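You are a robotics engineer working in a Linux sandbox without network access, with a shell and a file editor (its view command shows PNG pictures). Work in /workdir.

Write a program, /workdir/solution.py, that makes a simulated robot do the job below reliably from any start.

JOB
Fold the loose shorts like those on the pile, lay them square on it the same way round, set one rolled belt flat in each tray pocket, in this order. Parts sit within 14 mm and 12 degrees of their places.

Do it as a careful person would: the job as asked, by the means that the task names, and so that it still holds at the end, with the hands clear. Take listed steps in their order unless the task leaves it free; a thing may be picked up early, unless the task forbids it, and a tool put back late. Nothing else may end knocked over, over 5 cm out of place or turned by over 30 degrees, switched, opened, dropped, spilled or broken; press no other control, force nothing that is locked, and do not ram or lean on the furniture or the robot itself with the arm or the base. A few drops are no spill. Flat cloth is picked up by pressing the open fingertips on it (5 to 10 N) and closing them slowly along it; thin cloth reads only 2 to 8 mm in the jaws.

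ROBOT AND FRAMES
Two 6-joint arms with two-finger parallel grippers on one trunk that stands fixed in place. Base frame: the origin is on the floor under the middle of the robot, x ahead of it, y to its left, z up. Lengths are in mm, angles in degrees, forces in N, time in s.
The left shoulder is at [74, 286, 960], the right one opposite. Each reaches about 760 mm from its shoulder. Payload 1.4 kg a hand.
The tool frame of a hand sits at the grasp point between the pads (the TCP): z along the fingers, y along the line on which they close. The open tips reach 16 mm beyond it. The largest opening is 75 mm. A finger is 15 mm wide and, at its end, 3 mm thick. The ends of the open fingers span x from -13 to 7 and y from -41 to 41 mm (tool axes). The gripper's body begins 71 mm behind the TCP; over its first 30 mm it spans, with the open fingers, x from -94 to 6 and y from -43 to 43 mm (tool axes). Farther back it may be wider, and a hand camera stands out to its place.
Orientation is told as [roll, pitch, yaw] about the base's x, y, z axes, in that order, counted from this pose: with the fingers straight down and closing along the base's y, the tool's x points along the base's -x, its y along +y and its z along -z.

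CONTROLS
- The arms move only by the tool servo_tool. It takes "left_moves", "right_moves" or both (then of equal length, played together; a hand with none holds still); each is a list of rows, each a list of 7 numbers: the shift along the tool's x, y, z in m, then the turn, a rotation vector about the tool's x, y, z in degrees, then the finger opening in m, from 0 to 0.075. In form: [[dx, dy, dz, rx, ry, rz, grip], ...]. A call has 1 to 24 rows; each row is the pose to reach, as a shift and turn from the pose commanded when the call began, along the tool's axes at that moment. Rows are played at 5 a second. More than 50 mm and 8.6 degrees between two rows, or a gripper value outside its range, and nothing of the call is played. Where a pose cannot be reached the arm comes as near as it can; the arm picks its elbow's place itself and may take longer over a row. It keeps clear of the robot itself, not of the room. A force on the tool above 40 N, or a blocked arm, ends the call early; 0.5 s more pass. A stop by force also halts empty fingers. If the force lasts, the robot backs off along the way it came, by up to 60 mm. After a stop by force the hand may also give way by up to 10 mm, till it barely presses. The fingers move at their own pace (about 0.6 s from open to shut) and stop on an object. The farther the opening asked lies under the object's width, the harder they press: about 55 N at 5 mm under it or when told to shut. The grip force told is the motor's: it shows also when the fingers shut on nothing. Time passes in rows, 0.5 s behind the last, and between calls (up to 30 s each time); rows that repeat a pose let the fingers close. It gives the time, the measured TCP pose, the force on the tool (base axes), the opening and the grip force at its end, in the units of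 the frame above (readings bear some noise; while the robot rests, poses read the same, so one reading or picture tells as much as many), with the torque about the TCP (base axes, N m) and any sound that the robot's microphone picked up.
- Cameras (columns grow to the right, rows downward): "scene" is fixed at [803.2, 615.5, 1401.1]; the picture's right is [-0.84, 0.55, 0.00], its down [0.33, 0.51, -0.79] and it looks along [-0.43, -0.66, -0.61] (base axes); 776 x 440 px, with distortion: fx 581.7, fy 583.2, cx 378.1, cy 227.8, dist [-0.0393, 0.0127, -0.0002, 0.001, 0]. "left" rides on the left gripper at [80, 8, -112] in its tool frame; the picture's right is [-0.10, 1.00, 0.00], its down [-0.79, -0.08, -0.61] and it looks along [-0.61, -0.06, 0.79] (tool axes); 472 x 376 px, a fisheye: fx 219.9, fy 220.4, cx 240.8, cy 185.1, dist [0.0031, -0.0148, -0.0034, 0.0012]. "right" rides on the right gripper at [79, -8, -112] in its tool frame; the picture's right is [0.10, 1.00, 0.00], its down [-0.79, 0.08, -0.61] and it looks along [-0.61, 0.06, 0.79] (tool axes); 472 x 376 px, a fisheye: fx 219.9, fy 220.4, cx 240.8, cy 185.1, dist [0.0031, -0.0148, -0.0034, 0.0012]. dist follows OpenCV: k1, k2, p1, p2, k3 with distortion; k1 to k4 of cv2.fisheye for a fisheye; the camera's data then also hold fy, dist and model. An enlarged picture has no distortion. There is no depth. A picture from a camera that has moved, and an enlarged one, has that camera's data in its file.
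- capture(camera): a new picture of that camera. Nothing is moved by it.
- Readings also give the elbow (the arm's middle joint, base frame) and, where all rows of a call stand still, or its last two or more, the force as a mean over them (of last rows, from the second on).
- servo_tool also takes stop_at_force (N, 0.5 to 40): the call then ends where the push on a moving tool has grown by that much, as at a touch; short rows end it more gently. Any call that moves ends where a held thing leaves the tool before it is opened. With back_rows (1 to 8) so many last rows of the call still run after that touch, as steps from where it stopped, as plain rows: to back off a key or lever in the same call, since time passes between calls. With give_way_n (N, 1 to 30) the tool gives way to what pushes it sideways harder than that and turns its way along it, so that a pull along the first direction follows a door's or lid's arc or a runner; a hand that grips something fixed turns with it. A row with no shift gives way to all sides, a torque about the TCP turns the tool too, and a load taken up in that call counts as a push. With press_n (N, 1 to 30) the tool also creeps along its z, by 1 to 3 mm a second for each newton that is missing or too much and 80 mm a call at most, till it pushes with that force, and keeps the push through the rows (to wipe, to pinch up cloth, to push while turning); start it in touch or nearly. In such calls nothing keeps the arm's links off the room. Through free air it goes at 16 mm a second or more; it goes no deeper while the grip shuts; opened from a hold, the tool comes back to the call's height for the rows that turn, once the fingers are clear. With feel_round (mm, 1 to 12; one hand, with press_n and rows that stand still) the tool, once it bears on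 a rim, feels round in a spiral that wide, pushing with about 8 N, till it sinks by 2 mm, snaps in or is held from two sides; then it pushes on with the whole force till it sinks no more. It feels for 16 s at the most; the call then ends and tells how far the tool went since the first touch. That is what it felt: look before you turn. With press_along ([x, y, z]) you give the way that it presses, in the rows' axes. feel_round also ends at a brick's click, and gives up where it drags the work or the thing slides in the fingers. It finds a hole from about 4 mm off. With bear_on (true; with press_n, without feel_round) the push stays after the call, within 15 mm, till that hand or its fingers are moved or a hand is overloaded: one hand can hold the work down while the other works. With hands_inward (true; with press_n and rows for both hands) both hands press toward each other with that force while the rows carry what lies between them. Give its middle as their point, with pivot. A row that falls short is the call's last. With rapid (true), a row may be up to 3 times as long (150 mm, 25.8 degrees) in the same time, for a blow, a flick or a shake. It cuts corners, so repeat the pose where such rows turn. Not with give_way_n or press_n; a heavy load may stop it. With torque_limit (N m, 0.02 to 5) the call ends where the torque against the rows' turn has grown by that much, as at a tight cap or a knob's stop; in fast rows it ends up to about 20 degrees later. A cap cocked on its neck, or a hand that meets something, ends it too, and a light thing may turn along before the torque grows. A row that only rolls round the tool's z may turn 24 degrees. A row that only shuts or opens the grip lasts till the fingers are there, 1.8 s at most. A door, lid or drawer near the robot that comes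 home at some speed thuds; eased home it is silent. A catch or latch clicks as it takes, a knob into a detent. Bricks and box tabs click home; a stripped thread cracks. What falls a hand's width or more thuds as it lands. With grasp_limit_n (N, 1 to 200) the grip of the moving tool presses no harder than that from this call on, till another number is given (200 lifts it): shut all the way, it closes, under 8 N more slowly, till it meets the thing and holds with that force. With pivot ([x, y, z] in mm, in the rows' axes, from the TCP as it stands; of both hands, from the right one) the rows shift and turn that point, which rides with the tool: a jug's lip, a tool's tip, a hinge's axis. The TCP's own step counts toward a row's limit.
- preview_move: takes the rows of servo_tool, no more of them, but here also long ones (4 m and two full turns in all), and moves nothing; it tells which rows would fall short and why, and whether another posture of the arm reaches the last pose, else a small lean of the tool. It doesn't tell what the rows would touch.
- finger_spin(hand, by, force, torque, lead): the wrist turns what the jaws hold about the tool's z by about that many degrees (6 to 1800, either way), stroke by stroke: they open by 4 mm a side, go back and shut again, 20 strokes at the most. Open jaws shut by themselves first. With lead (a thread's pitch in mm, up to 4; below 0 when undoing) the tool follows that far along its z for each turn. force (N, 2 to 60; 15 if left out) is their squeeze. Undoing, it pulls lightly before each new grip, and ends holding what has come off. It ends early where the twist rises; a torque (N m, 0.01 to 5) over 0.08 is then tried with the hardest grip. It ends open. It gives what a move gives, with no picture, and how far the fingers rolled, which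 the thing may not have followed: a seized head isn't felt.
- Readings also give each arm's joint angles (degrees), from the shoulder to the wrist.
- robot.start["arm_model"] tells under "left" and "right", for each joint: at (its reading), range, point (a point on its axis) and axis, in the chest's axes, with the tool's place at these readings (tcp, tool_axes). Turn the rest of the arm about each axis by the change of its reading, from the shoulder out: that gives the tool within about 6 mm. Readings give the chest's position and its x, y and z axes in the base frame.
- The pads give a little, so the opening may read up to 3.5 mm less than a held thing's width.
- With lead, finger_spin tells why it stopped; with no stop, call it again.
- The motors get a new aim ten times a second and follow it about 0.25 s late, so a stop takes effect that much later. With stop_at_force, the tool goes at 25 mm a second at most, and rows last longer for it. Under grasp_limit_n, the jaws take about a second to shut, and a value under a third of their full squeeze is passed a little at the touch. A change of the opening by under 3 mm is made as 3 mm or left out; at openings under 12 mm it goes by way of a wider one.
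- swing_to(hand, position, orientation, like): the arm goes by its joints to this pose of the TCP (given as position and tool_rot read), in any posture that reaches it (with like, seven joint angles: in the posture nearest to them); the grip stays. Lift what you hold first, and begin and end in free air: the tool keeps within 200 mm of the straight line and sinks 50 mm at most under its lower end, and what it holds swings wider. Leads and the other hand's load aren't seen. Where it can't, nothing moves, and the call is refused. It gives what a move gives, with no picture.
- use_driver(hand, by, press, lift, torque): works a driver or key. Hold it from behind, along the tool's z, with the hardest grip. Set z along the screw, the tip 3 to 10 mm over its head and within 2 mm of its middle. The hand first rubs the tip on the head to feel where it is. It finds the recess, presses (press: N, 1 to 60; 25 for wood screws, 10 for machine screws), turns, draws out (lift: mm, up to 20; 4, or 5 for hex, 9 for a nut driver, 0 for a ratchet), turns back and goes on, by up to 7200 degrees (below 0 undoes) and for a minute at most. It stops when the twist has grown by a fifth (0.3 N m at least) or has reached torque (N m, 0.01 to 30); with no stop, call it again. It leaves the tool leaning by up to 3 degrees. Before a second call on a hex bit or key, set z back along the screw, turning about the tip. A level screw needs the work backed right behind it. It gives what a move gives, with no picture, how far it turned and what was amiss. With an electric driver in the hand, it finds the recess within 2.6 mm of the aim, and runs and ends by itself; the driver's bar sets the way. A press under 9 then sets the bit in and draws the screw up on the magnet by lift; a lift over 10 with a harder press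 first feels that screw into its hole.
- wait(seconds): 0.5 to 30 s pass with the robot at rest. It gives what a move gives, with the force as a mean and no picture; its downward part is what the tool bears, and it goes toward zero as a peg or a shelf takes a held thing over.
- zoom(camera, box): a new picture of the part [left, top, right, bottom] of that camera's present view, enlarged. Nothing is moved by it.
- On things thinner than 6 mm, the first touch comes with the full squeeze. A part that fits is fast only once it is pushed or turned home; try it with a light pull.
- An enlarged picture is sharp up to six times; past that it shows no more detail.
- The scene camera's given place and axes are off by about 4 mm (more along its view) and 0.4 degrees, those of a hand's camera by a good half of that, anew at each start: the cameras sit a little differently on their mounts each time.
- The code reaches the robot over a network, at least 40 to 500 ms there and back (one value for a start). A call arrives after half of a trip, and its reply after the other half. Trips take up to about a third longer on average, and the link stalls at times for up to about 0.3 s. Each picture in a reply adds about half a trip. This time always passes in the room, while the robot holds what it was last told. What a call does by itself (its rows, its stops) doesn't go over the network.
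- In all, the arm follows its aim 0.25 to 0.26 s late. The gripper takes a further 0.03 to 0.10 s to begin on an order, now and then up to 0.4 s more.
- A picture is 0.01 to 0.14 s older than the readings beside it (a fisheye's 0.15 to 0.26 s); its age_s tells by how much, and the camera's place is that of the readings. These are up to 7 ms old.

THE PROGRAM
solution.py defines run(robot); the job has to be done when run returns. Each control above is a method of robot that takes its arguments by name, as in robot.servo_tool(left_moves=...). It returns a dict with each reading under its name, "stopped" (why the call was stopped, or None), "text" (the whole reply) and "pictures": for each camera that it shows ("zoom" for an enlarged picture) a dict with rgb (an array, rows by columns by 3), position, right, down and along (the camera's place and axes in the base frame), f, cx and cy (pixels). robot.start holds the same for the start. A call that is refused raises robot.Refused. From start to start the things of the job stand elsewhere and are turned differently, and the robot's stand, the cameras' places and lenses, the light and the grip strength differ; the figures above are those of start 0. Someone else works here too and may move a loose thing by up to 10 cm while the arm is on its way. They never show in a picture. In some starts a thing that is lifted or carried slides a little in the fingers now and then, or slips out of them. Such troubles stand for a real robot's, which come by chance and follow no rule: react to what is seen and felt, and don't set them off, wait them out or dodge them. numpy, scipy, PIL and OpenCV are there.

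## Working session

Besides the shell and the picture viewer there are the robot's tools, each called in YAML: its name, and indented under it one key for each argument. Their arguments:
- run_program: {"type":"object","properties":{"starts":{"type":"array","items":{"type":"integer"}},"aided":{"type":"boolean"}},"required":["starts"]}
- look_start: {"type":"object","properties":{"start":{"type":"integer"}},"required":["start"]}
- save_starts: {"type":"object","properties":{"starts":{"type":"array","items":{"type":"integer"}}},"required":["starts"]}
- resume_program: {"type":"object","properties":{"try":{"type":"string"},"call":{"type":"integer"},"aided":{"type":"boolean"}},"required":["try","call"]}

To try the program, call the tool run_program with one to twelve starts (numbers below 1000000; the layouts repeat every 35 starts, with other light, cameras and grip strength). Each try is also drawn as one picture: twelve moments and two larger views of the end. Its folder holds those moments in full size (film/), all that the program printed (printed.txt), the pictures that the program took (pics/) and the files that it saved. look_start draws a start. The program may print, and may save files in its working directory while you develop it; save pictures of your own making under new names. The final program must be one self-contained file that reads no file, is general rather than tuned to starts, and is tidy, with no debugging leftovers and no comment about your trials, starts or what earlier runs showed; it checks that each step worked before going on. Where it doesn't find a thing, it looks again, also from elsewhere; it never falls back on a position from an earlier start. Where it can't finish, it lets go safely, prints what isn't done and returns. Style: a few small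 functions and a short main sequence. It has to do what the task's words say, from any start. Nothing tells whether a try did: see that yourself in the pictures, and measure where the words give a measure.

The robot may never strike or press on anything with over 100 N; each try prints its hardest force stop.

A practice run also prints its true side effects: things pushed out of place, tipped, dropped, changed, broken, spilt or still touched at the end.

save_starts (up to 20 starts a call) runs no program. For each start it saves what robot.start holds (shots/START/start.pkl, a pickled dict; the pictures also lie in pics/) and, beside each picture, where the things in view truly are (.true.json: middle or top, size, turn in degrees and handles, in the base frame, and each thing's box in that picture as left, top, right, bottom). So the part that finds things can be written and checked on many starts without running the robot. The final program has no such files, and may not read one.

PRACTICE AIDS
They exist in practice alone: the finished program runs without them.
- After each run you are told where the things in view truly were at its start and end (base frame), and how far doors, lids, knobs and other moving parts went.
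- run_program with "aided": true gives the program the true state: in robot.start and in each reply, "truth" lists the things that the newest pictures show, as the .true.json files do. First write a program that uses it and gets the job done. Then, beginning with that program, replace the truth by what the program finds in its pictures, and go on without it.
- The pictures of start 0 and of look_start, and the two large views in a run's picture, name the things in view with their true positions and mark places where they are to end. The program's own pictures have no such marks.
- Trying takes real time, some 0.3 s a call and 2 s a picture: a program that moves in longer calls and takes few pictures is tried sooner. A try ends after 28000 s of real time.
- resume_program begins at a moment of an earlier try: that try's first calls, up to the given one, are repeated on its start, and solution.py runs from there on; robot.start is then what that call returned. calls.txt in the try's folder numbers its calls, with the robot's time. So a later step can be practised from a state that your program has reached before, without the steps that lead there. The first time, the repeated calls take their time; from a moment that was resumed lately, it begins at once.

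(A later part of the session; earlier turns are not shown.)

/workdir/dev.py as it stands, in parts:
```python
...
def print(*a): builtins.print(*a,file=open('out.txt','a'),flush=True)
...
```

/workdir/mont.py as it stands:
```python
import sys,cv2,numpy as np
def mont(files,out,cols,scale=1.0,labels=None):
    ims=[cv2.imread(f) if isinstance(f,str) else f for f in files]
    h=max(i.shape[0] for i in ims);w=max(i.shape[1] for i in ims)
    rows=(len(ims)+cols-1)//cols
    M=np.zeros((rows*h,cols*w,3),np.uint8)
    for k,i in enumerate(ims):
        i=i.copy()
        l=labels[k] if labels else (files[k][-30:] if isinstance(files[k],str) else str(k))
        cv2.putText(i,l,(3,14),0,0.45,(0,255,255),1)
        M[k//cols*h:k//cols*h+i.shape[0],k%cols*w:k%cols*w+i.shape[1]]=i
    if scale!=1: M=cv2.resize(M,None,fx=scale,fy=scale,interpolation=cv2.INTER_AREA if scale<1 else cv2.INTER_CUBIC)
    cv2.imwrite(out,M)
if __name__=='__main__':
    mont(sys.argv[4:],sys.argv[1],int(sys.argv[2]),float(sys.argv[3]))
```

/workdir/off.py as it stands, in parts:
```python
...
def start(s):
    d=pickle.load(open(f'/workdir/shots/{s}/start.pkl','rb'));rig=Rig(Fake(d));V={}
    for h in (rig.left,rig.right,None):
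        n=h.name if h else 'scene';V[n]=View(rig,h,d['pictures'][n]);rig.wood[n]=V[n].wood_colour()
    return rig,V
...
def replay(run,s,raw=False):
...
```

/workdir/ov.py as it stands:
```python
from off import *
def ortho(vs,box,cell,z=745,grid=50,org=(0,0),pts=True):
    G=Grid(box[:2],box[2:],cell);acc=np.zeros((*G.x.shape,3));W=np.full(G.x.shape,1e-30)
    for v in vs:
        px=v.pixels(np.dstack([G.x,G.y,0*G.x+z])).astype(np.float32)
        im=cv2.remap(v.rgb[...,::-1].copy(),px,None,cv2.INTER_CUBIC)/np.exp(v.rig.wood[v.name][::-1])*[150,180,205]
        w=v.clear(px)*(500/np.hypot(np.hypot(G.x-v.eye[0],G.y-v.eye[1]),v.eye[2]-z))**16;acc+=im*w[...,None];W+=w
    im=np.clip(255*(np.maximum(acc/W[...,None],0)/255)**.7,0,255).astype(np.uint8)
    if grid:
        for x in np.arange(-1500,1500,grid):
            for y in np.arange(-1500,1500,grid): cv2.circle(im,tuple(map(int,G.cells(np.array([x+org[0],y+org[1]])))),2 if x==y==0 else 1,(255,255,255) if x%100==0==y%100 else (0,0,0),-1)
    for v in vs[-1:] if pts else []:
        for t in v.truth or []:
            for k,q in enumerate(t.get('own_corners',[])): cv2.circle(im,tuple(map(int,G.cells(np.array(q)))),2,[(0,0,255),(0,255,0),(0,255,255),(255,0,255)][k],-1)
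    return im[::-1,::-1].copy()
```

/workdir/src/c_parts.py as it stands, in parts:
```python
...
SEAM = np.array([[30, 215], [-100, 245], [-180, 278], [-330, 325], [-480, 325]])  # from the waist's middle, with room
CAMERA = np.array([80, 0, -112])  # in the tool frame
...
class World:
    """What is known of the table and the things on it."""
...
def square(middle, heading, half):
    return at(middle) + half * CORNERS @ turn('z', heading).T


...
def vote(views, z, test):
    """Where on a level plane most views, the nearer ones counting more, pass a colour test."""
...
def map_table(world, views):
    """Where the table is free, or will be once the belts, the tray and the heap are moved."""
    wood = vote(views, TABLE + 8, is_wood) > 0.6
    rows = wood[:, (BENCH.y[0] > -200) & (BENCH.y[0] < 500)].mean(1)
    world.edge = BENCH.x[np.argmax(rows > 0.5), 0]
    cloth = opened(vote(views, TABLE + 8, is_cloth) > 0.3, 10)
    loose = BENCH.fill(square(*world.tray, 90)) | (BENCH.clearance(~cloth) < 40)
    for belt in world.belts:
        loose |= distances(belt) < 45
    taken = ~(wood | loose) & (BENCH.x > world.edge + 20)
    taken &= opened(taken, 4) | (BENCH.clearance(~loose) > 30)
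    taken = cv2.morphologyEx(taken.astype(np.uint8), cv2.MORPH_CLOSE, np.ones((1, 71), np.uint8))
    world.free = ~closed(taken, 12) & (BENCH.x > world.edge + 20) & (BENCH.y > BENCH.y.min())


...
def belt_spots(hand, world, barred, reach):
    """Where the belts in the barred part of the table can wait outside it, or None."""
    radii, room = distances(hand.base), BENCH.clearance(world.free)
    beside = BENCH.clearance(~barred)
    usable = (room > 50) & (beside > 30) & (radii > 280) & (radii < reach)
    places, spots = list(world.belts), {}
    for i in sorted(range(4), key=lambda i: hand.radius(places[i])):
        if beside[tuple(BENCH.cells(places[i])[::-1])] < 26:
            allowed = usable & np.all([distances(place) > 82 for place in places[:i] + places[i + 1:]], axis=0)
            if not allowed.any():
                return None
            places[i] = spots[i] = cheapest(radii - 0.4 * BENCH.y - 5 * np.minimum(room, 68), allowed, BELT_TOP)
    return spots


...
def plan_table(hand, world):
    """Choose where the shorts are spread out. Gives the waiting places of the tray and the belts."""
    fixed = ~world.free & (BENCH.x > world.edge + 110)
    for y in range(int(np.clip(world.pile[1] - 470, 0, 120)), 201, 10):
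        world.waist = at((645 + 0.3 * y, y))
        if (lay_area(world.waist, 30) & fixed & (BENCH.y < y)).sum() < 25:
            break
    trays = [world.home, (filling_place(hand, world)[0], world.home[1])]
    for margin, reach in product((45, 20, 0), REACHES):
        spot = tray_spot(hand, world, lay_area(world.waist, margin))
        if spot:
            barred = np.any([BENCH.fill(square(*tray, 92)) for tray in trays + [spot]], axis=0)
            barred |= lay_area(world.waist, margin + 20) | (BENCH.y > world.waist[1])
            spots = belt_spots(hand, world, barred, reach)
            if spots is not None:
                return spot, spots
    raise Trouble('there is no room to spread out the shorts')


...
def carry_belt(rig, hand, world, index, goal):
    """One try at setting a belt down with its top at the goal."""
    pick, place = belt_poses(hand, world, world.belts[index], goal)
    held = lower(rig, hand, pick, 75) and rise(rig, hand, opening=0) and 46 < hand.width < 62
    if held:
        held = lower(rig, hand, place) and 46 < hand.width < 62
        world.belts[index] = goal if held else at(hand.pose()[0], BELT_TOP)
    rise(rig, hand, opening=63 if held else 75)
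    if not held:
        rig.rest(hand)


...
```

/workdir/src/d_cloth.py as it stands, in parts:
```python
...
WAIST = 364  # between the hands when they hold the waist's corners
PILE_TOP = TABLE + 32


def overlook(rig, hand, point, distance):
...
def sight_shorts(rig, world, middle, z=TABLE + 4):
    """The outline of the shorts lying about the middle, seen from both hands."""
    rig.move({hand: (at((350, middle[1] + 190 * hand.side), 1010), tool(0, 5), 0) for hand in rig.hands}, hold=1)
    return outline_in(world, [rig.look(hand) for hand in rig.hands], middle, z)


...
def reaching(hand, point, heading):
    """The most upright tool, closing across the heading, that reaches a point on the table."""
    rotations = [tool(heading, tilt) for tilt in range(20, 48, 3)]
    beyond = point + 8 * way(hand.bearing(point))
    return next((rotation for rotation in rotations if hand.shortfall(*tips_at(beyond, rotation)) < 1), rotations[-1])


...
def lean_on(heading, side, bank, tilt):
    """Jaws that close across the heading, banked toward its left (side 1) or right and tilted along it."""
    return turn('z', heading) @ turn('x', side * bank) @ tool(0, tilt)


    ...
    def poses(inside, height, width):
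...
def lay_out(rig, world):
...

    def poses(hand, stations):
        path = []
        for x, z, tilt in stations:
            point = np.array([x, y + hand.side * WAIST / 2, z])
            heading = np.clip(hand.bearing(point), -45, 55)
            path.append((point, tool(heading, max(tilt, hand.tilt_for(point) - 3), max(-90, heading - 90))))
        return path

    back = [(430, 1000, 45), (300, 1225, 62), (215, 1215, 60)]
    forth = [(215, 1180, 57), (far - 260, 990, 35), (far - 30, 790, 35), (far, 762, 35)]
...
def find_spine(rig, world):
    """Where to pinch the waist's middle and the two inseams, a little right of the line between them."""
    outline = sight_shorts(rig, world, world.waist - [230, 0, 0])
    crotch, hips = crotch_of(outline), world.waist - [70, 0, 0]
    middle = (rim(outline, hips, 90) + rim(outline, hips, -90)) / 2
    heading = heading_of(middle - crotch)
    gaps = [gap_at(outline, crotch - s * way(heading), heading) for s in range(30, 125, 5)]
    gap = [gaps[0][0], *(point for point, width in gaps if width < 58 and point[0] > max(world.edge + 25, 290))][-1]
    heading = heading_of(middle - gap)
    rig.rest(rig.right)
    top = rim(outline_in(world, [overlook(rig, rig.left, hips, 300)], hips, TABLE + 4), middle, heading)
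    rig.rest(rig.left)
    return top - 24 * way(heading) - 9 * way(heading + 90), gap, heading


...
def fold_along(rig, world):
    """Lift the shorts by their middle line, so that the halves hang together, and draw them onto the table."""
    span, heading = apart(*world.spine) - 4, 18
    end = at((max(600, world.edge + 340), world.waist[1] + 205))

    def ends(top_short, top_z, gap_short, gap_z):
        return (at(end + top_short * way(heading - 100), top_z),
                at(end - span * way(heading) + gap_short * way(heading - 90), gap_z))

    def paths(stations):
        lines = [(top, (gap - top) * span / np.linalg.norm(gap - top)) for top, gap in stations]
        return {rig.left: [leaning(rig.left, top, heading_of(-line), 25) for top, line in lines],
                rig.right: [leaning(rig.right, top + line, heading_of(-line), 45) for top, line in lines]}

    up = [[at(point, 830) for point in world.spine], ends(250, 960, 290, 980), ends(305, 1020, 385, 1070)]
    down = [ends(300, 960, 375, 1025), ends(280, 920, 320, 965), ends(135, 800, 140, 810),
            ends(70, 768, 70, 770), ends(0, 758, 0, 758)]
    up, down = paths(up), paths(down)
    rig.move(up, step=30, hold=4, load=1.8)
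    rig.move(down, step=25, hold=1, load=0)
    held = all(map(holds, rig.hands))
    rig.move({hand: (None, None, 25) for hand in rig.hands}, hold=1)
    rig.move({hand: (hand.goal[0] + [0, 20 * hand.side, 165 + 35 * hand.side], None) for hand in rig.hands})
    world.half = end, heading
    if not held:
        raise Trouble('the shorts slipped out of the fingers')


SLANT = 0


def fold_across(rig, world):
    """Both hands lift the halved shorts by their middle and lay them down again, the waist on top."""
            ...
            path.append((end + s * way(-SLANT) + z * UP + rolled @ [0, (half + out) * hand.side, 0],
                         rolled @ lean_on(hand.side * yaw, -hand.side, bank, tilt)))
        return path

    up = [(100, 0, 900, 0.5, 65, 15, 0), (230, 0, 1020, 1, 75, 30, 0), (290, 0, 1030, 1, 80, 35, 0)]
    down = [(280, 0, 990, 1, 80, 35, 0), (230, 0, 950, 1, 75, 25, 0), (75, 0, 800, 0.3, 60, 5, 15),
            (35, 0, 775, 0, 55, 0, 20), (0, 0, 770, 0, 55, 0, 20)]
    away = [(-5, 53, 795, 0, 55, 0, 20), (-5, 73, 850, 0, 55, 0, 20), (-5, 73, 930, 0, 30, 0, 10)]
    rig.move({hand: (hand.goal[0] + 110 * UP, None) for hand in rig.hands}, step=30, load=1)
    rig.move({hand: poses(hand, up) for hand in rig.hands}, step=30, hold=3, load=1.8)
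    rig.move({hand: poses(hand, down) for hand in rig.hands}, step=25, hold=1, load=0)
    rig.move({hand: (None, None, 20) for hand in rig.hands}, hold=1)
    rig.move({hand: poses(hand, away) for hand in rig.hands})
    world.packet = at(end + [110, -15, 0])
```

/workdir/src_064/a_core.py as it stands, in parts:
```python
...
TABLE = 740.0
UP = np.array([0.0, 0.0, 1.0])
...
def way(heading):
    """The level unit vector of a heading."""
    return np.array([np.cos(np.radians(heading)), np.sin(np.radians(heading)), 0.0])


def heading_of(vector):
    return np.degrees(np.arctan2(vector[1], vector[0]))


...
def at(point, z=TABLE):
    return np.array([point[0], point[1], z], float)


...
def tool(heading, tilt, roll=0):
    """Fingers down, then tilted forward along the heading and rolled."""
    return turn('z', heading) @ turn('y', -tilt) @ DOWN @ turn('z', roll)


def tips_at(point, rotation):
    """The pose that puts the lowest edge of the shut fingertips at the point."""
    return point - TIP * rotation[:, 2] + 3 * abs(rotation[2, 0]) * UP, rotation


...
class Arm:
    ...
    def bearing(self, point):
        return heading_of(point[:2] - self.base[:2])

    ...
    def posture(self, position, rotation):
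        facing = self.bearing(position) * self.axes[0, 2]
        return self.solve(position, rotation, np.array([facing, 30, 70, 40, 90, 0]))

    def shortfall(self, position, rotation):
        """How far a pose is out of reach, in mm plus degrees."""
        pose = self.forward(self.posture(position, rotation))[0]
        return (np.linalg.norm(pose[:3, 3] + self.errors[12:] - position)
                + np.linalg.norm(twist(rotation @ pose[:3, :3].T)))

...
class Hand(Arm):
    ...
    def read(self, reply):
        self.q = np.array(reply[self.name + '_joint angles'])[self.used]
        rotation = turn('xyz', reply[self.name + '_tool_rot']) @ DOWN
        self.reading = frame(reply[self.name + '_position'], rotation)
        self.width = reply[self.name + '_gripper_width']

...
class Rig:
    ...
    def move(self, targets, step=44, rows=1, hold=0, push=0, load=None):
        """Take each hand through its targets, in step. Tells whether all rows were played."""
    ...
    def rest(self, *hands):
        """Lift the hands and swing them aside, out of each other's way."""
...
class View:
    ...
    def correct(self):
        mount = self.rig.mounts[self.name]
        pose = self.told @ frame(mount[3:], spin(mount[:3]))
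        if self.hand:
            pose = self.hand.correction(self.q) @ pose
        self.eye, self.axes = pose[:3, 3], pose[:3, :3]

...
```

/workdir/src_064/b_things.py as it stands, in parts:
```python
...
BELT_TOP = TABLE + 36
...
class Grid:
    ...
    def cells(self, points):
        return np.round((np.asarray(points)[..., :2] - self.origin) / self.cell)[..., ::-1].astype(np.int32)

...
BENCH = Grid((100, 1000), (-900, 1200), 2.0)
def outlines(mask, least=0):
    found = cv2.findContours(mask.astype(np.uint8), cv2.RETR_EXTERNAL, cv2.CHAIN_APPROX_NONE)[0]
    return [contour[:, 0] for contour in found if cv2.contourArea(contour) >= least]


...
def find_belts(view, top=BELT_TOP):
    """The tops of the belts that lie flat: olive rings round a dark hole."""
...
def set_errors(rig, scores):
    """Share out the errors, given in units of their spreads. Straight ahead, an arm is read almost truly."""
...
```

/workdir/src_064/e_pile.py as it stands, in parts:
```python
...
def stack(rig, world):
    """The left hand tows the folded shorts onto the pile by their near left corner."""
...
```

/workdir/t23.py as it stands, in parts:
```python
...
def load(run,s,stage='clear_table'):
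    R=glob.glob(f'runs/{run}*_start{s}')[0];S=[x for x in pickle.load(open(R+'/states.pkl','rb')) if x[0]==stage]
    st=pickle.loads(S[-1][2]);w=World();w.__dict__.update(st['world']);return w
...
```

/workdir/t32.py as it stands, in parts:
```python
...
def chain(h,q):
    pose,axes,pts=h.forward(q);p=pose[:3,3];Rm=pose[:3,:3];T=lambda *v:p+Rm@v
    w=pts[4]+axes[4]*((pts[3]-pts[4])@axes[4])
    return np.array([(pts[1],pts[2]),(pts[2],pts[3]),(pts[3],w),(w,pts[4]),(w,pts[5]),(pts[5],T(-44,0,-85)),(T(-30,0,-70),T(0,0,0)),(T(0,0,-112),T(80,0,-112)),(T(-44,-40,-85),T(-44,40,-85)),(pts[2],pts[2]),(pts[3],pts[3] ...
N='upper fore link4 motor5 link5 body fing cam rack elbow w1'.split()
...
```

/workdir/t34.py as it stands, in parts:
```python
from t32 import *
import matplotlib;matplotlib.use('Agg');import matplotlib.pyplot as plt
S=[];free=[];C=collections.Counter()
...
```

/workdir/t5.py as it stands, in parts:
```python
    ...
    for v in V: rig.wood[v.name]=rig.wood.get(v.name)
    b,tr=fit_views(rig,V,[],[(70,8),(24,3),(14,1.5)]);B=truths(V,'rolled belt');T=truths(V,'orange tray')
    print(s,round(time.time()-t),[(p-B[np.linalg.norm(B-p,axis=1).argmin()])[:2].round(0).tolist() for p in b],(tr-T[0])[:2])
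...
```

```bash
cd /workdir && sed -i '2d' t34.py && cat >> t34.py <<'E'
# fit: box x<xp, z<zp against capsule radii
t=np.linspace(0,1,8)[:,None]
def pts(name,p,Rm):
    h=H[name];c=chain(h,h.posture(p,Rm));return c[:,:1]*(1-t)+c[:,1:]*t
P=np.array([pts(*s) for s in S]);F=np.array([pts(n,*pp) for n,pp in free])
def dist(P,x):
    d=np.stack([P[...,0]-x[0],abs(P[...,1])-x[2],P[...,2]-x[1],x[3]-P[...,2]],-1)
    d=np.linalg.norm(np.maximum(d,0),axis=-1)+np.minimum(d.max(-1),0)
    return (d.min(-1)-x[4:])[:,1:]
res=lambda x:np.r_[dist(P,x).min(1),np.minimum(dist(F,x).min(1),0),.02*(x[4:]-35)]
best=min((least_squares(res,np.r_[np.random.uniform(100,170),np.random.uniform(780,880),380,np.random.uniform(600,800),np.random.uniform(15,50,11)],loss='soft_l1',f_scale=3) for _ in range(12)),key=lambda f:f.cost)
x=best.x;e=dist(P,x).min(1);print(x[:4],dict(zip(N,x[4:].round())),np.percentile(e,[2,10,50,90,98]),len(P),len(F))
print(collections.Counter(N[k+1] for k in dist(P,x).argmin(1)))
for s,ee,k in zip(S,e,dist(P,x).argmin(1)):
    if abs(ee)>15 and np.random.rand()<.2: print(s[0],s[1].round(),s[2][:,2],round(ee),N[k+1],H[s[0]].posture(*s[1:]).round())
E
python t34.py 2>&1 | tail -40
```

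```text
Counter({("the arm would meet the robot's body", False): 533, 'ok': 203, ('joint 4 at its end (1 is at the shoulder)', True): 159, ("the arm can't take that pose from this posture", True): 46, ('the arm is stretched', True): 21, ('the arm would meet the other arm', False): 11, ('joint 6 at its end (1 is at the shoulder)', True): 6, ("the arm would meet the robot's body", True): 4, ('joint 3 at its end (1 is at the shoulder)', False): 2, ('joint 6 at its end (1 is at the shoulder)', False): 2, ('joint 3 at its end (1 is at the shoulder)', True): 1, ('joint 2 at its end (1 is at the shoulder)', False): 1, ("the arm can't take that pose from this posture", False): 1})
[134.53 837.81 407.7  819.42] {'upper': np.float64(35.0), 'fore': np.float64(35.0), 'link4': np.float64(35.0), 'motor5': np.float64(65.0), 'link5': np.float64(35.0), 'body': np.float64(71.0), 'fing': np.float64(74.0), 'cam': np.float64(54.0), 'rack': np.float64(66.0), 'elbow': np.float64(35.0), 'w1': np.float64(81.0)} [-26.91 -13.87   0.31  42.25 123.09] 536 203
Counter({'cam': 311, 'fing': 133, 'rack': 43, 'w1': 33, 'motor5': 10, 'body': 6})
right [113.  54. 977.] [ 0.39  0.19 -0.9 ] 65 fing [ 86.  11.  93.  62. 112.  57.]
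right [ 124.   52. 1080.] [ 0.43  0.69 -0.58] 168 fing [ 82. -21. 117.  33. 109.  72.]
left [232. 353. 989.] [ 0.6   0.31 -0.74] 105 fing [ -9. -52. 138.  52. 102.  14.]
left [251. 383. 945.] [ 0.82 -0.26 -0.5 ] 65 rack [-68. -16. 146.  43.  31.   8.]
right [ 120.  149. 1056.] [ 0.35  0.81 -0.47] 143 fing [ 97.   1. 114.   6. 116. -75.]
right [288. 137. 829.] [ 0.24  0.5  -0.83] 23 rack [ 68.  32. 109.   5.  92. -87.]
right [175.  67. 867.] [ 0.36  0.6  -0.71] -25 fing [ 70.   4. 141. -10.  98.  66.]
right [ 116.  159. 1018.] [ 0.59  0.29 -0.75] 106 fing [ 98.  39.  54.  72. 129. -24.]
left [213. 379. 769.] [ 0.14  0.01 -0.99] -22 cam [-25.   5. 155.  13.  87. -21.]
right [130.  33. 948.] [ 0.46  0.28 -0.84] 36 fing [ 95.   9. 109.  47. 119. -30.]
left [252. 311. 950.] [ 0.51  0.03 -0.86] 88 fing [ -7. -39. 140.  48.  88.   8.]
left [278. 342. 990.] [ 0.8   0.15 -0.57] 97 cam [ -8. -55. 147.  33.  92.  -5.]
right [ 124.   48. 1034.] [ 0.46  0.07 -0.89] 122 fing [ 86.  15.  75.  83. 117.  75.]
left [253. 315. 924.] [ 0.39  0.04 -0.92] 72 fing [ -4. -30. 139.  47.  91.   2.]
right [189. -91. 773.] [ 0.16  0.02 -0.99] -22 cam [ 56.  15. 140.  19.  97.  49.]
right [166.  80. 873.] [ 0.26  0.45 -0.85] -27 fing [ 71.  11. 124.  15.  96.  65.]
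left [172. 380. 866.] [ 0.56 -0.09 -0.82] -28 fing [-59. -44. 159.  49.  58. -63.]
right [ 113.   10. 1043.] [ 0.45  0.11 -0.89] 131 fing [ 87.   6.  84.  82. 116.  71.]
left [251. 305. 912.] [ 0.39  0.01 -0.92] 64 fing [ -8. -31. 143.  45.  87.  18.]
right [181. 242. 866.] [ 0.3   0.75 -0.59] -20 fing [ 75.  34. 108. -16.  96.  72.]
left [176. 102. 867.] [ 0.55  0.15 -0.82] -24 fing [ 75.  -4. 137.  48. 125.  90.]
left [176. 419. 833.] [ 0.38  0.21 -0.9 ] -31 fing [-44. -35. 164.  26.  83. -34.]
left [186.  93. 766.] [ 0.11 -0.01 -0.99] -24 cam [ 54.  18. 139.  19.  95.  47.]
right [175. -93. 862.] [ 0.51 -0.07 -0.86] -27 fing [ 72.  -5. 138.  41. 120.  79.]
right [ 146.    3. 1089.] [ 0.59  0.45 -0.67] 177 fing [ 98.  -8. 101.  59. 131. -39.]
left [148. 360. 928.] [ 0.12 -0.02 -0.99] 17 fing [-27. -36. 140.  70.  86. -36.]
right [270. 105. 775.] [ 0.59  0.11 -0.8 ] -20 rack [ 76.  49.  92.  22. 123. -29.]
```

```bash
cd /workdir && cat > t35.py <<'E'
from t32 import *
S,free=pickle.load(open('v/body.pkl','rb'))
S=[s for s in S if s[0]=='right' and s[1][2]<900]
rows=[]
for n,p,Rm in S:
    h=H[n];q=h.posture(p,Rm);c=chain(h,q);cam=p+Rm@[80,0,-112];j6=c[4][1];w=c[2][1];j4=c[1][1]
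    rows.append((np.degrees(np.arccos(-Rm[2,2])),p.round(),heading_of(Rm[:,2]),cam.round(),j6.round(),w.round(),j4.round()))
rows.sort(key=lambda r:r[3][2])
for r in rows[::4]: print(int(r[0]),r[1].astype(int),int(r[2]),'cam',r[3].astype(int),'j6',r[4].astype(int),'w',r[5].astype(int),'j4',r[6].astype(int))
E
python t35.py
```

```text
69 [301  83 755] 60 cam [196  -3 734] j6 [269 -26 833] w [253 -55 845] j4 [ 210 -109  871]
67 [246 322 755] 70 cam [155 220 742] j6 [237 211 836] w [226 180 850] j4 [204 116 878]
71 [256 278 771] 69 cam [160 181 752] j6 [244 161 843] w [232 130 855] j4 [206  65 879]
60 [250 102 755] 61 cam [141  19 760] j6 [229   0 846] w [215 -27 863] j4 [183 -83 899]
63 [236 289 757] 69 cam [135 196 763] j6 [232 179 841] w [220 150 857] j4 [198  88 890]
70 [285  96 778] 60 cam [168  23 773] j6 [261 -22 845] w [245 -51 857] j4 [ 203 -107  882]
71 [251 265 784] 68 cam [146 177 776] j6 [243 143 848] w [230 112 859] j4 [203  47 883]
72 [253 328 780] 70 cam [146 241 781] j6 [251 202 838] w [240 170 848] j4 [215 104 870]
53 [298  41 761] 57 cam [181 -28 785] j6 [278 -52 861] w [262 -76 882] j4 [ 222 -120  925]
41 [320  10 759] 4 cam [186   1 789] j6 [265   6 886] w [242   5 912] j4 [225 -24 978]
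54 [302  72 771] 59 cam [187   0 795] j6 [285 -23 870] w [271 -48 891] j4 [232 -94 934]
36 [316 110 755] 3 cam [185 102 797] j6 [273 107 886] w [251 106 915] j4 [241  83 984]
45 [302  -2 759] 53 cam [185 -63 799] j6 [285 -78 873] w [270 -98 898] j4 [ 233 -134  950]
63 [287  92 809] 60 cam [183   2 802] j6 [260  -8 901] w [245 -36 917] j4 [207 -90 950]
47 [302  57 762] 58 cam [187  -4 806] j6 [292 -29 870] w [278 -51 894] j4 [242 -91 945]
40 [312  85 773] 19 cam [186  41 807] j6 [264  68 901] w [243  61 928] j4 [225  27 992]
31 [315 -58 755] -6 cam [189 -43 809] j6 [285 -54 889] w [267 -52 920] j4 [252 -70 990]
32 [300 -93 760] 26 cam [ 186 -150  811] j6 [ 270 -108  894] w [ 253 -116  924] j4 [ 225 -143  987]
32 [300  66 761] 27 cam [187   7 812] j6 [271  50 895] w [254  42 925] j4 [236  11 990]
51 [287 224 790] 67 cam [187 134 815] j6 [284 135 895] w [273 109 917] j4 [246  58 963]
41 [320 -88 787] 11 cam [ 188 -115  817] j6 [267 -99 914] w [ 244 -104  940] j4 [ 214 -135 1000]
60 [340  24 763] 34 cam [214  34 818] j6 [272 -77 827] w [246 -95 845] j4 [ 203 -142  882]
32 [299 -62 759] 47 cam [ 188 -119  818] j6 [ 290 -107  890] w [ 278 -120  920] j4 [ 248 -145  982]
41 [322  39 789] 1 cam [188  36 819] j6 [268  37 916] w [245  37 942] j4 [ 230   11 1010]
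33 [316 -95 772] 6 cam [ 188 -108  821] j6 [281 -99 906] w [ 261 -101  935] j4 [ 237 -124 1001]
62 [330 118 770] 69 cam [370  -3 822] j6 [248  25 830] w [237  -4 847] j4 [203 -60 881]
42 [292 -13 790] 52 cam [185 -93 823] j6 [271 -73 913] w [256 -92 939] j4 [ 222 -128  993]
49 [295 143 789] 63 cam [187  65 824] j6 [290  55 896] w [278  31 919] j4 [247 -15 967]
38 [294 170 763] 64 cam [188 108 826] j6 [301  94 879] w [292  74 906] j4 [267  35 964]
65 [312 322 781] 59 cam [192 274 828] j6 [290 197 836] w [274 169 850] j4 [246 108 881]
32 [291 140 758] 63 cam [188  82 829] j6 [302  79 882] w [293  62 911] j4 [272  29 974]
28 [295 -15 760] 52 cam [189 -68 829] j6 [297 -59 891] w [287 -72 922] j4 [262 -97 987]
23 [274  71 755] 59 cam [183   1 830] j6 [284  43 890] w [277  31 922] j4 [261   6 990]
20 [297 -68 756] 18 cam [ 188 -104  831] j6 [291 -70 894] w [279 -74 927] j4 [263 -91 997]
60 [298 264 807] 68 cam [189 185 834] j6 [297 152 887] w [286 124 905] j4 [256  67 942]
42 [302  22 783] 55 cam [186 -31 835] j6 [292 -57 896] w [279 -77 922] j4 [ 244 -112  977]
33 [302 -73 788] 23 cam [ 184 -126  837] j6 [269 -88 921] w [251 -96 951] j4 [ 225 -124 1014]
53 [311 -17 771] 29 cam [193   8 838] j6 [ 241 -107  849] w [ 217 -121  870] j4 [ 178 -165  916]
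22 [302 -14 767] 9 cam [187 -34 841] j6 [293 -16 905] w [280 -18 938] j4 [ 267  -35 1009]
37 [305 104 803] 24 cam [185  49 842] j6 [264  85 933] w [244  76 961] j4 [ 227   42 1025]
37 [287 102 756] 17 cam [246   6 845] j6 [198 121 860] w [177 114 888] j4 [170  87 956]
19 [288  22 758] 55 cam [188 -10 847] j6 [306 -15 890] w [299 -25 923] j4 [283 -44 992]
40 [298 -65 764] 61 cam [193 -91 849] j6 [ 296 -161  863] w [ 285 -181  890] j4 [ 247 -201  950]
29 [292  13 780] 54 cam [187 -44 849] j6 [296 -32 911] w [286 -46 941] j4 [ 262  -72 1006]
23 [306 -10 780] 4 cam [188 -19 851] j6 [294 -11 918] w [280 -12 950] j4 [ 268  -28 1022]
49 [309 174 779] 34 cam [193 192 852] j6 [251  81 864] w [229  66 887] j4 [207  18 938]
50 [309 -23 825] 51 cam [188 -82 853] j6 [ 283 -107  932] w [ 266 -128  954] j4 [ 222 -165 1002]
52 [288 209 827] 66 cam [184 122 854] j6 [284 115 929] w [273  89 951] j4 [245  38 995]
29 [288  68 760] 46 cam [307 -27 857] j6 [212  53 874] w [199  40 905] j4 [186   8 970]
55 [306  58 837] 58 cam [189 -11 860] j6 [287 -40 932] w [272 -65 952] j4 [ 231 -110  995]
22 [295  19 790] 8 cam [179   3 862] j6 [285  18 928] w [271  16 960] j4 [ 260   -1 1031]
48 [301  68 788] 63 cam [192  29 863] j6 [297 -39 875] w [285 -62 899] j4 [ 248 -102  949]
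46 [292 179 787] 55 cam [313  67 864] j6 [202 125 877] w [188 104 901] j4 [172  54 953]
63 [297 146 856] 63 cam [185  67 865] j6 [283  36 938] w [269   7 954] j4 [232 -47 987]
33 [288 -50 773] 63 cam [ 332 -142  866] j6 [216 -96 881] w [ 207 -114  911] j4 [ 182 -145  973]
37 [291 173 779] 32 cam [277  69 868] j6 [201 167 883] w [183 156 912] j4 [173 121 976]
14 [209 -34 780] 50 cam [122 -91 870] j6 [227 -39 917] w [221 -46 951] j4 [ 211  -61 1023]
40 [295 -95 789] 47 cam [ 304 -203  874] j6 [ 204 -128  888] w [ 189 -145  915] j4 [ 158 -182  971]
33 [274 107 786] 13 cam [232  14 879] j6 [192 132 895] w [173 128 924] j4 [167 106 994]
36 [293 126 793] 38 cam [291  22 883] j6 [205 112 898] w [189  99 927] j4 [177  63 990]
72 [218 301 889] 69 cam [110 215 889] j6 [214 175 946] w [203 143 956] j4 [181  76 978]
30 [292  -2 808] 52 cam [321 -96 904] j6 [217 -29 920] w [206 -43 951] j4 [ 187  -76 1015]
50 [281  17 843] 73 cam [334 -88 914] j6 [211 -67 926] w [203 -94 949] j4 [ 171 -139  997]
42 [162  84 873] 60 cam [ 53  15 920] j6 [158  10 989] w [ 146  -11 1015] j4 [ 132  -58 1070]
25 [182 -46 857] 49 cam [  78 -102  928] j6 [184 -79 991] w [ 174  -91 1023] j4 [ 159 -118 1089]
44 [153  72 893] 59 cam [ 42   2 934] j6 [ 145   -6 1006] w [ 132  -28 1031] j4 [ 119  -77 1085]
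38 [260  -1 859] 20 cam [ 223 -100  947] j6 [169  12 962] w [148   4 990] j4 [ 140  -26 1057]
15 [172 -96 875] -7 cam [ 65 -82 960] j6 [ 178  -96 1013] w [ 169  -95 1047] j4 [ 165 -102 1120]
47 [176 174 891] 77 cam [ 80 111 967] j6 [199  71 979] w [ 193   45 1003] j4 [ 174   -5 1054]
```

```bash
cd /workdir && cat > t36.py <<'E'
from off import *
rig,V=start(0);h=rig.right
for y in (-20,50,120,160,185,205):
  o=[]
  for d in (0,5,10,15,20,25):
    for x in range(260,420,5):
      p=at((x,y));b=p+8*way(h.bearing(p))
      t=next((t for t in range(0,48,2) if h.shortfall(*tips_at(b,tool(d,t)))<1),None)
      if t is not None:
        P=tips_at(p,tool(d,t))
        if (P[0]+P[1]@CAMERA)[0]>203: o.append((d,x,t));break
    else: o.append((d,None))
  print(y,o)
E
python t36.py
```

```text
-20 [(0, 285, 0), (5, 285, 0), (10, 285, 0), (15, 285, 0), (20, 280, 0), (25, 280, 0)]
50 [(0, 285, 0), (5, 285, 0), (10, 285, 0), (15, 285, 0), (20, 280, 0), (25, 280, 0)]
120 [(0, 285, 0), (5, 285, 0), (10, 285, 0), (15, 285, 0), (20, 280, 0), (25, 280, 0)]
160 [(0, 300, 6), (5, 300, 8), (10, 295, 6), (15, 300, 8), (20, 295, 8), (25, 295, 8)]
185 [(0, 330, 24), (5, 325, 20), (10, 320, 18), (15, 315, 18), (20, 310, 16), (25, 305, 16)]
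205 [(0, 345, 36), (5, 340, 32), (10, 335, 28), (15, 325, 24), (20, 325, 24), (25, 315, 22)]
```

```bash
cd /workdir && python - <<'E'
from off import *
rig,V=replay('075',2)
for i,v in enumerate(V):
    if v.e['t']>126: print(i,v.e['t'],v.name,v.e['tag'],[ (np.array(t['centre']).astype(int).tolist()) for t in v.truth if t['name']=='rolled belt'],'found',[b[:2].round().astype(int).tolist() for b in find_belts(v)])
S=pickle.load(open('runs/075_start2/states.pkl','rb'));w=World();w.__dict__.update(pickle.loads(S[-1][2])['world']);print(w.belts,plan_table(rig.right,w))
E
grep -n "" runs/075_start2/calls.txt | sed -n 105,256p | awk '{printf "%s:%s ", $2, substr($4,1,3)}'
```

```text
28 126.1 left peek<find_cloth [[284, -268, 758], [427, -108, 758], [430, 30, 758], [310, 85, 758]] found []
29 130.4 right peek<search [[284, -268, 758], [427, -108, 758], [430, 30, 758], [310, 85, 758]] found [[282, -268], [305, 86], [424, -108], [426, 29]]
30 149.2 right peek<search [[346, -301, 758], [427, -108, 758], [430, 30, 758], [310, 85, 758]] found [[344, -302], [424, -108], [306, 85], [427, 29]]
31 153.1 right peek<search [[346, -301, 758], [427, -108, 758], [430, 30, 758], [310, 85, 758]] found [[305, 85], [423, -109], [425, 29]]
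32 172.4 right peek<search [[346, -301, 758], [428, -279, 758], [430, 30, 758], [310, 85, 758]] found [[424, -279], [427, 29], [346, -302]]
33 177.1 right peek<search [[346, -301, 758], [428, -279, 758], [430, 30, 758], [310, 85, 758]] found [[305, 83], [426, 29]]
34 196.8 right peek<search [[346, -301, 758], [428, -279, 758], [430, 30, 758], [306, 75, 758]] found [[425, 29], [302, 75]]
35 216.2 right peek<search [[346, -301, 758], [428, -279, 758], [430, 30, 758], [469, -469, 758]] found [[465, -469], [425, -281]]
36 221.3 right peek<search [[346, -301, 758], [428, -279, 758], [430, 30, 758], [469, -469, 758]] found [[426, 28]]
37 245.7 right peek<search [[346, -301, 758], [428, -279, 758], [231, -619, 933], [469, -469, 758]] found [[465, -470], [363, -779], [302, -716]]
38 249.2 right peek<search [[346, -301, 758], [428, -279, 758], [286, -691, 934], [469, -469, 758]] found [[425, -844], [466, -470], [366, -777]]
39 268.9 right peek<search [[346, -301, 758], [428, -279, 758], [273, -698, 758], [469, -469, 758]] found [[270, -698]]
40 272.4 right peek<search [[346, -301, 758], [428, -279, 758], [273, -698, 758], [469, -469, 758]] found [[270, -698], [465, -471]]
41 296.1 right peek<search [[346, -301, 758], [428, -279, 758], [229, -613, 939], [469, -469, 758]] found [[465, -470], [365, -788], [298, -710]]
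42 299.4 right peek<search [[346, -301, 758], [428, -279, 758], [278, -678, 942], [469, -469, 758]] found [[466, -469], [424, -849], [354, -770]]
43 318.0 right peek<search [[346, -301, 758], [428, -279, 758], [267, -681, 760], [469, -469, 758]] found []
44 321.7 right peek<search [[346, -301, 758], [428, -279, 758], [267, -681, 760], [469, -469, 758]] found [[266, -682], [464, -470]]
45 325.2 right peek<search [[346, -301, 758], [428, -279, 758], [267, -681, 760], [469, -469, 758]] found [[266, -683], [464, -471]]
46 343.9 right peek<search [[346, -301, 758], [428, -279, 758], [268, -683, 760], [469, -469, 758]] found [[465, -470], [267, -685]]
47 360.9 scene steps<steps [[346, -301, 758], [428, -279, 758], [247, -643, 825], [469, -469, 758]] found [[342, -303], [424, -281]]
[array([426.46,  28.7 , 776.  ]), array([305.7,  83.9, 776. ]), array([ 423.88, -108.41,  776.  ]), array([ 281.01, -269.05,  776.  ])] ((array([ 576., -304.,  740.]), np.float64(0.0)), {3: array([ 344., -302.,  776.]), 2: array([ 424., -280.,  776.]), 1: array([ 470., -472.,  776.]), 0: array([ 244., -646.,  776.])})
139.2:ser 140.8:ser 142.0:ser 143.6:ser 144.9:ser 146.3:ser 147.9:ser 149.2:wai 149.5:cap 151.8:ser 153.1:wai 153.4:cap 155.6:ser 156.8:ser 158.4:ser 160.1:ser 161.6:ser 163.6:ser 164.8:ser 166.4:ser 168.0:ser 169.4:ser 171.1:ser 172.4:wai 172.7:cap 175.8:ser 177.1:wai 177.4:cap 179.6:ser 180.8:ser 182.4:ser 184.2:ser 186.2:ser 187.7:ser 189.2:ser 190.2:ser 192.1:swi 195.5:ser 196.8:wai 197.1:cap 199.2:ser 200.5:ser 202.1:ser 203.8:ser 205.2:ser 209.1:ser 210.7:ser 211.9:ser 213.3:ser 214.9:ser 216.2:wai 216.5:cap 220.0:ser 221.3:wai 221.6:cap 223.9:ser 225.1:ser 226.7:ser 228.4:ser 229.8:ser 235.1:ser 236.3:ser 237.5:ser 239.1:ser 240.5:ser 241.9:ser 244.4:ser 245.7:wai 246.0:cap 247.8:ser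 249.2:wai 249.4:cap 251.9:ser 253.1:ser 254.3:ser 255.6:ser 257.2:ser 258.6:ser 260.0:ser 261.0:ser 262.4:ser 263.4:ser 265.0:swi 267.6:ser 268.9:wai 269.2:cap 271.1:ser 272.4:wai 272.7:cap 275.0:ser 276.2:ser 277.5:ser 278.7:ser 280.3:ser 282.0:ser 283.4:ser 285.1:ser 286.3:ser 287.5:ser 288.7:ser 290.3:ser 291.8:ser 293.2:ser 294.8:ser 296.1:wai 296.4:cap 298.1:ser 299.4:wai 299.7:cap 302.2:ser 303.4:ser 304.6:ser 306.3:ser 307.7:ser 309.1:ser 310.1:ser 311.5:ser 312.5:ser 314.0:swi 316.7:ser 318.0:wai 318.3:cap 320.4:ser 321.7:wai 322.0:cap 323.9:ser 325.2:wai 325.5:cap 327.8:ser 329.0:ser 330.6:ser 332.5:ser 334.7:ser 336.2:ser 337.7:ser 338.7:ser 340.2:swi 342.6:ser 343.9:wai 344.2:cap 346.5:ser 347.7:ser 349.4:ser 351.1:ser 352.5:ser 354.1:ser 355.3:ser 356.9:ser 358.2:ser 359.6:ser 360.9:wai 361.2:cap 
```

```bash
cd /workdir && cat t23.py; python - <<'E'
from ov import *
rig,V=replay('075',2)
S=pickle.load(open('runs/075_start2/states.pkl','rb'));st=pickle.loads(S[-1][2]);w=World();w.__dict__.update(st['world'])
set_errors(rig,st['scores'])
vs=[v for v in V if v.e['t']<95]
for v in vs: v.correct()
im=ortho(vs,(100,1000,-900,0),2.0,748,0,pts=False);f=w.free[::-1,:450][:,::-1]
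im2=im.copy();im2[~f]=im2[~f]*[.5,.5,1]
wood=(vote(vs,TABLE+8,is_wood)>.6)[::-1,:450][:,::-1]
mont([im,im2,np.dstack([wood*255]*3).astype(np.uint8)],'v/a.png',3,1,['','',''])
for v in V[25:]:
    for t in v.truth or []:
        if 'rope' in t['name'] and v is V[-1]: print(t)
E
```

```text
from off import *
src=open('tv.py').read();exec(src[src.index('def ortho'):src.index('ims=[]')])
def load(run,s,stage='clear_table'):
    R=glob.glob(f'runs/{run}*_start{s}')[0];S=[x for x in pickle.load(open(R+'/states.pkl','rb')) if x[0]==stage]
    st=pickle.loads(S[-1][2]);w=World();w.__dict__.update(st['world']);return w
if __name__=='__main__':
  ims=[]
  for s in (5,0,14,30,2,18):
    rig,V=replay('061',s);w=load('061',s);W=[v for v in V if v.e['t']<120 and v.hand]
    im=ortho(W,(100,1000,-900,1200),2.0)[::-1,::-1].copy()
    for o in outlines(w.free,50): cv2.polylines(im,[o],1,(0,255,0))
    for h in rig.hands:
        for r in (655,690): cv2.circle(im,tuple(map(int,BENCH.cells(h.base))),r//2,(0,0,255))
    spot,spots=plan_table(rig.right,w);cv2.polylines(im,[BENCH.cells(np.r_[SEAM,SEAM[::-1]*[1,-1]]+w.waist[:2])],1,(255,255,0));cv2.polylines(im,[BENCH.cells(square(*spot,75))],1,(255,0,255))
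    for p in spots.values(): cv2.circle(im,tuple(map(int,BENCH.cells(p))),14,(255,0,255))
    print(s,w.edge,w.waist,w.pile);ims.append(im[::-1,::-1].copy())
  mont(ims,'v/a.png',2,.9)
{'name': 'looped wire rope', 'centre': [222.0, -664.0, 759.0], 'size': [414.0, 62.0, 15.0], 'yaw': -92.0, 'tilt': 0, 'foot_top_z': [751.0, 766.0]}
{'name': 'rope rest', 'centre': [230.0, -650.0, 747.0], 'size': [214.0, 80.0, 14.0], 'yaw': -90.0, 'tilt': 0, 'foot_top_z': [740.0, 754.0]}
```

View /workdir/v/a.png

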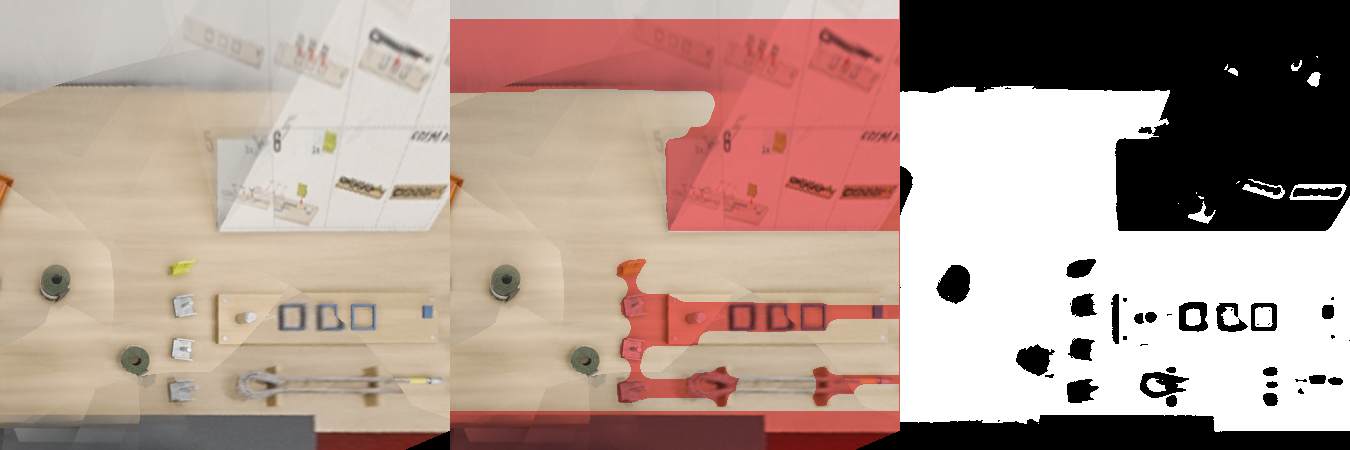

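```bash
cd /workdir && cp -r src src_075 && python - <<'E'
import re
def sub(f,a,b):
    s=open(f).read();assert a in s,(f,a);open(f,'w').write(s.replace(a,b))
c='src/c_parts.py'
sub(c,"np.ones((1, 71), np.uint8))","np.ones((1, 101), np.uint8))")
sub(c,"""    usable = (room > 50) & (beside > 30)""","""    parts = cv2.connectedComponents((room > 28).astype(np.uint8))[1]
    usable = (parts == parts.flat[room.argmax()]) & (room > 50) & (beside > 30)""")
sub(c,"& (beside > 30) & (radii > 280) & (radii < reach)","& (beside > 30)\n    usable &= (radii > 280) & (radii < reach)")
sub(c,"opening=63 if held else 75)","opening=63 if held and goal[2] > BELT_TOP else 75)")
sub(c,"645 + 0.3 * y","690 + 0.075 * y")
d='src/d_cloth.py'
sub(d,"for tilt in range(20, 48, 3)]","for tilt in range(6, 48, 2)]")
sub(d,"""    gap = [gaps[0][0], *(point for point, width in gaps if width < 58 and point[0] > max(world.edge + 25, 290))][-1]
""","""    nearest = max(world.edge + 25, 325, middle[1] + 140)
    gap = [gaps[0][0], *(point for point, width in gaps if width < 58 and point[0] > nearest)][-1]
""")
sub(d,"end = at((max(600, world.edge + 340), world.waist[1] + 205))","end = at((335 + span * way(heading)[0], world.waist[1] + 205))")
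sub(d,"SLANT = 0\n\n\n","")
sub(d,"""    rig.rest(rig.right)
    outline = sight_shorts(rig, world, station""","""    heading -= SKEW
    rig.rest(rig.right)
    outline = sight_shorts(rig, world, station""")
sub(d,"PILE_TOP = TABLE + 32\n","PILE_TOP = TABLE + 32\nSKEW = 6\n")
s=open(d).read();i=s.index("    def poses(hand, stations):\n        path = []\n        for s, out");j=s.index("    rig.move({hand: (hand.goal[0] + 110 * UP")
s=s[:i]+'''    def poses(hand, stations):
        return [(end + [x, (half + out) * hand.side, z], lean_on(hand.side * yaw, -hand.side, bank, tilt))
                for x, out, z, bank, yaw, tilt in stations]

    up = [(100, 0, 900, 65, 15, 0), (230, 0, 1020, 75, 30, 0), (290, 0, 1030, 80, 35, 0)]
    down = [(280, 0, 990, 80, 35, 0), (230, 0, 950, 75, 25, 0), (75, 0, 800, 60, 5, 15),
            (35, 0, 775, 55, 0, 20), (0, 0, 770, 55, 0, 20)]
    away = [(-5, 53, 795, 55, 0, 20), (-5, 73, 850, 55, 0, 20), (-5, 73, 930, 30, 0, 10)]
'''+s[j:];open(d,'w').write(s)
E
cat > t37.py <<'E'
from t23 import *
for run in ('061','075'):
  for R in sorted(glob.glob(f'runs/{run}_start*')):
    s=int(R.split('start')[1]);rig,V=replay(run,s);w=load(run,s)
    st=pickle.loads([x for x in pickle.load(open(R+'/states.pkl','rb')) if x[0]=='clear_table'][-1][2]);set_errors(rig,st['scores'])
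    vs=[v for v in V if 'survey' in v.e['tag'] or 'tour' in v.e['tag']]
    for v in vs: v.correct()
    map_table(w,vs);spot,spots=plan_table(rig.right,w);print(run,s,w.edge,w.waist[:2],spot[0][:2].round(),spot is w.tray,[p[:2].astype(int).tolist() for p in spots.values()])
E
python t37.py; cat t28.py | head -30
```

```text
061 0 288.0 [698.92 119.  ] [ 558. -298.] False [[434, -284], [682, -338], [616, -532]]
061 14 190.0 [705. 200.] [ 734. -138.] False [[510, -292], [510, -376], [602, -126], [514, -458]]
061 18 168.0 [699. 120.] [ 684. -242.] False [[462, -386], [548, -242], [460, -468], [462, -550]]
061 2 156.0 [699. 120.] [ 576. -310.] False [[344, -302], [428, -284], [470, -472], [632, -186]]
061 30 290.0 [704.25 190.  ] [ 748. -150.] False [[616, -278], [614, -360], [614, -444], [614, -528]]
061 5 238.0 [690.   0.] [ 674. -353.] True [[374, -418], [454, -394], [430, -478]]
075 14 188.0 [705. 200.] [ 690. -136.] False [[510, -292], [510, -376], [514, -458], [518, -540]]
075 18 168.0 [699. 120.] [ 684. -242.] False [[458, -392], [546, -244], [458, -476], [468, -558]]
075 2 156.0 [699. 120.] [ 576. -310.] False [[344, -302], [428, -284], [470, -472], [632, -186]]
from off import *
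import time
rig,V=start(30);h=rig.left
P={5:(532,429,-3,-60),0:(502,572,-5,-10),12:(556,660,2,-10),2:(391,665,5,50),9:(446,727,-23,110),18:(412,791,23,160),31:(490,774,-10,200),30:(507,856,-2,200),14:(414,927,8,200),13:(626,642,0,-10),6:(487,877,-20,200),4:(494,837,22,200)}
im=np.full((1000,1400,3),255,np.uint8)
for s,(x,y,U,yc) in P.items():
    u=-8;end=at((372,min(yc+70,90)));K=end-30*way(u)+122*way(u+90);mid=K+142*way(u)-158*way(u+90);place=at((x,y))
    for inset in range(35,90,5):
        edge=K-inset*way(u+90);goal=place+turn('z',U-u)@(edge+12*way(u)-mid)
        if h.radius(goal)<740: break
    pull=u+heading_of((-119,150-inset));t=time.time()
    p,H=plan_tow(h,edge+12*way(u),pull,goal,pull+U-u);t=time.time()-t
    st=np.diff(p,axis=0).T;steer=wrap(heading_of(st)-H[:-1]);R=lean_on(u+78,-1,30,5)
    path=[leaned(h,at(p[i],808),turn('z',H[i]-pull)@R) for i in range(25)]
    d=dry(h,path)
    print(s,'in',inset,f't{t:.1f} len',int(np.hypot(*st).sum()),'miss',p[-1]-goal[:2],round(H[-1]-pull-U+u,1),'steer',steer[::3].astype(int),'rmax',int(max(map(h.radius,p))),'xmax',int(p[:,0].max()),d[:2],d[2][0],d[2][12],d[2][-1])Traceback (most recent call last):
  File "/workdir/t37.py", line 8, in <module>
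    map_table(w,vs);spot,spots=plan_table(rig.right,w);print(run,s,w.edge,w.waist[:2],spot[0][:2].round(),spot is w.tray,[p[:2].astype(int).tolist() for p in spots.values()])
                               ~~~~~~~~~~^^^^^^^^^^^^^
  File "<string>", line 778, in plan_table
off.Trouble: there is no room to spread out the shorts
```

```bash
cd /workdir && cat > t38.py <<'E'
from t23 import *
ims=[]
for run,s in [('075',30),('061',30),('075',5),('075',9)]:
    R=f'runs/{run}_start{s}';rig,V=replay(run,s);w=load(run,s)
    st=pickle.loads([x for x in pickle.load(open(R+'/states.pkl','rb')) if x[0]=='clear_table'][-1][2]);set_errors(rig,st['scores'])
    vs=[v for v in V if 'survey' in v.e['tag'] or 'tour' in v.e['tag']]
    for v in vs: v.correct()
    old=w.free;map_table(w,vs)
    im=ortho([v for v in vs if v.hand],(100,1000,-900,1200),2.0)[::-1,::-1].copy()
    im[~w.free]=im[~w.free]*[.5,.5,1]
    for o in outlines(old,50): cv2.polylines(im,[o],1,(0,255,0))
    for r in (655,690): cv2.circle(im,tuple(map(int,BENCH.cells(rig.right.base))),r//2,(0,0,255))
    try:
        spot,spots=plan_table(rig.right,w);cv2.polylines(im,[BENCH.cells(square(*spot,75))],1,(255,0,255))
        for p in spots.values(): cv2.circle(im,tuple(map(int,BENCH.cells(p))),14,(255,0,255))
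    except Trouble as e: print(e)
    cv2.polylines(im,[BENCH.cells(np.r_[SEAM,SEAM[::-1]*[1,-1]]+w.waist[:2])],1,(255,255,0));ims.append(im[::-1,::-1][:,400:].copy())
mont(ims,'v/a.png',2,.9)
E
python t38.py
```

```text
there is no room to spread out the shorts
```

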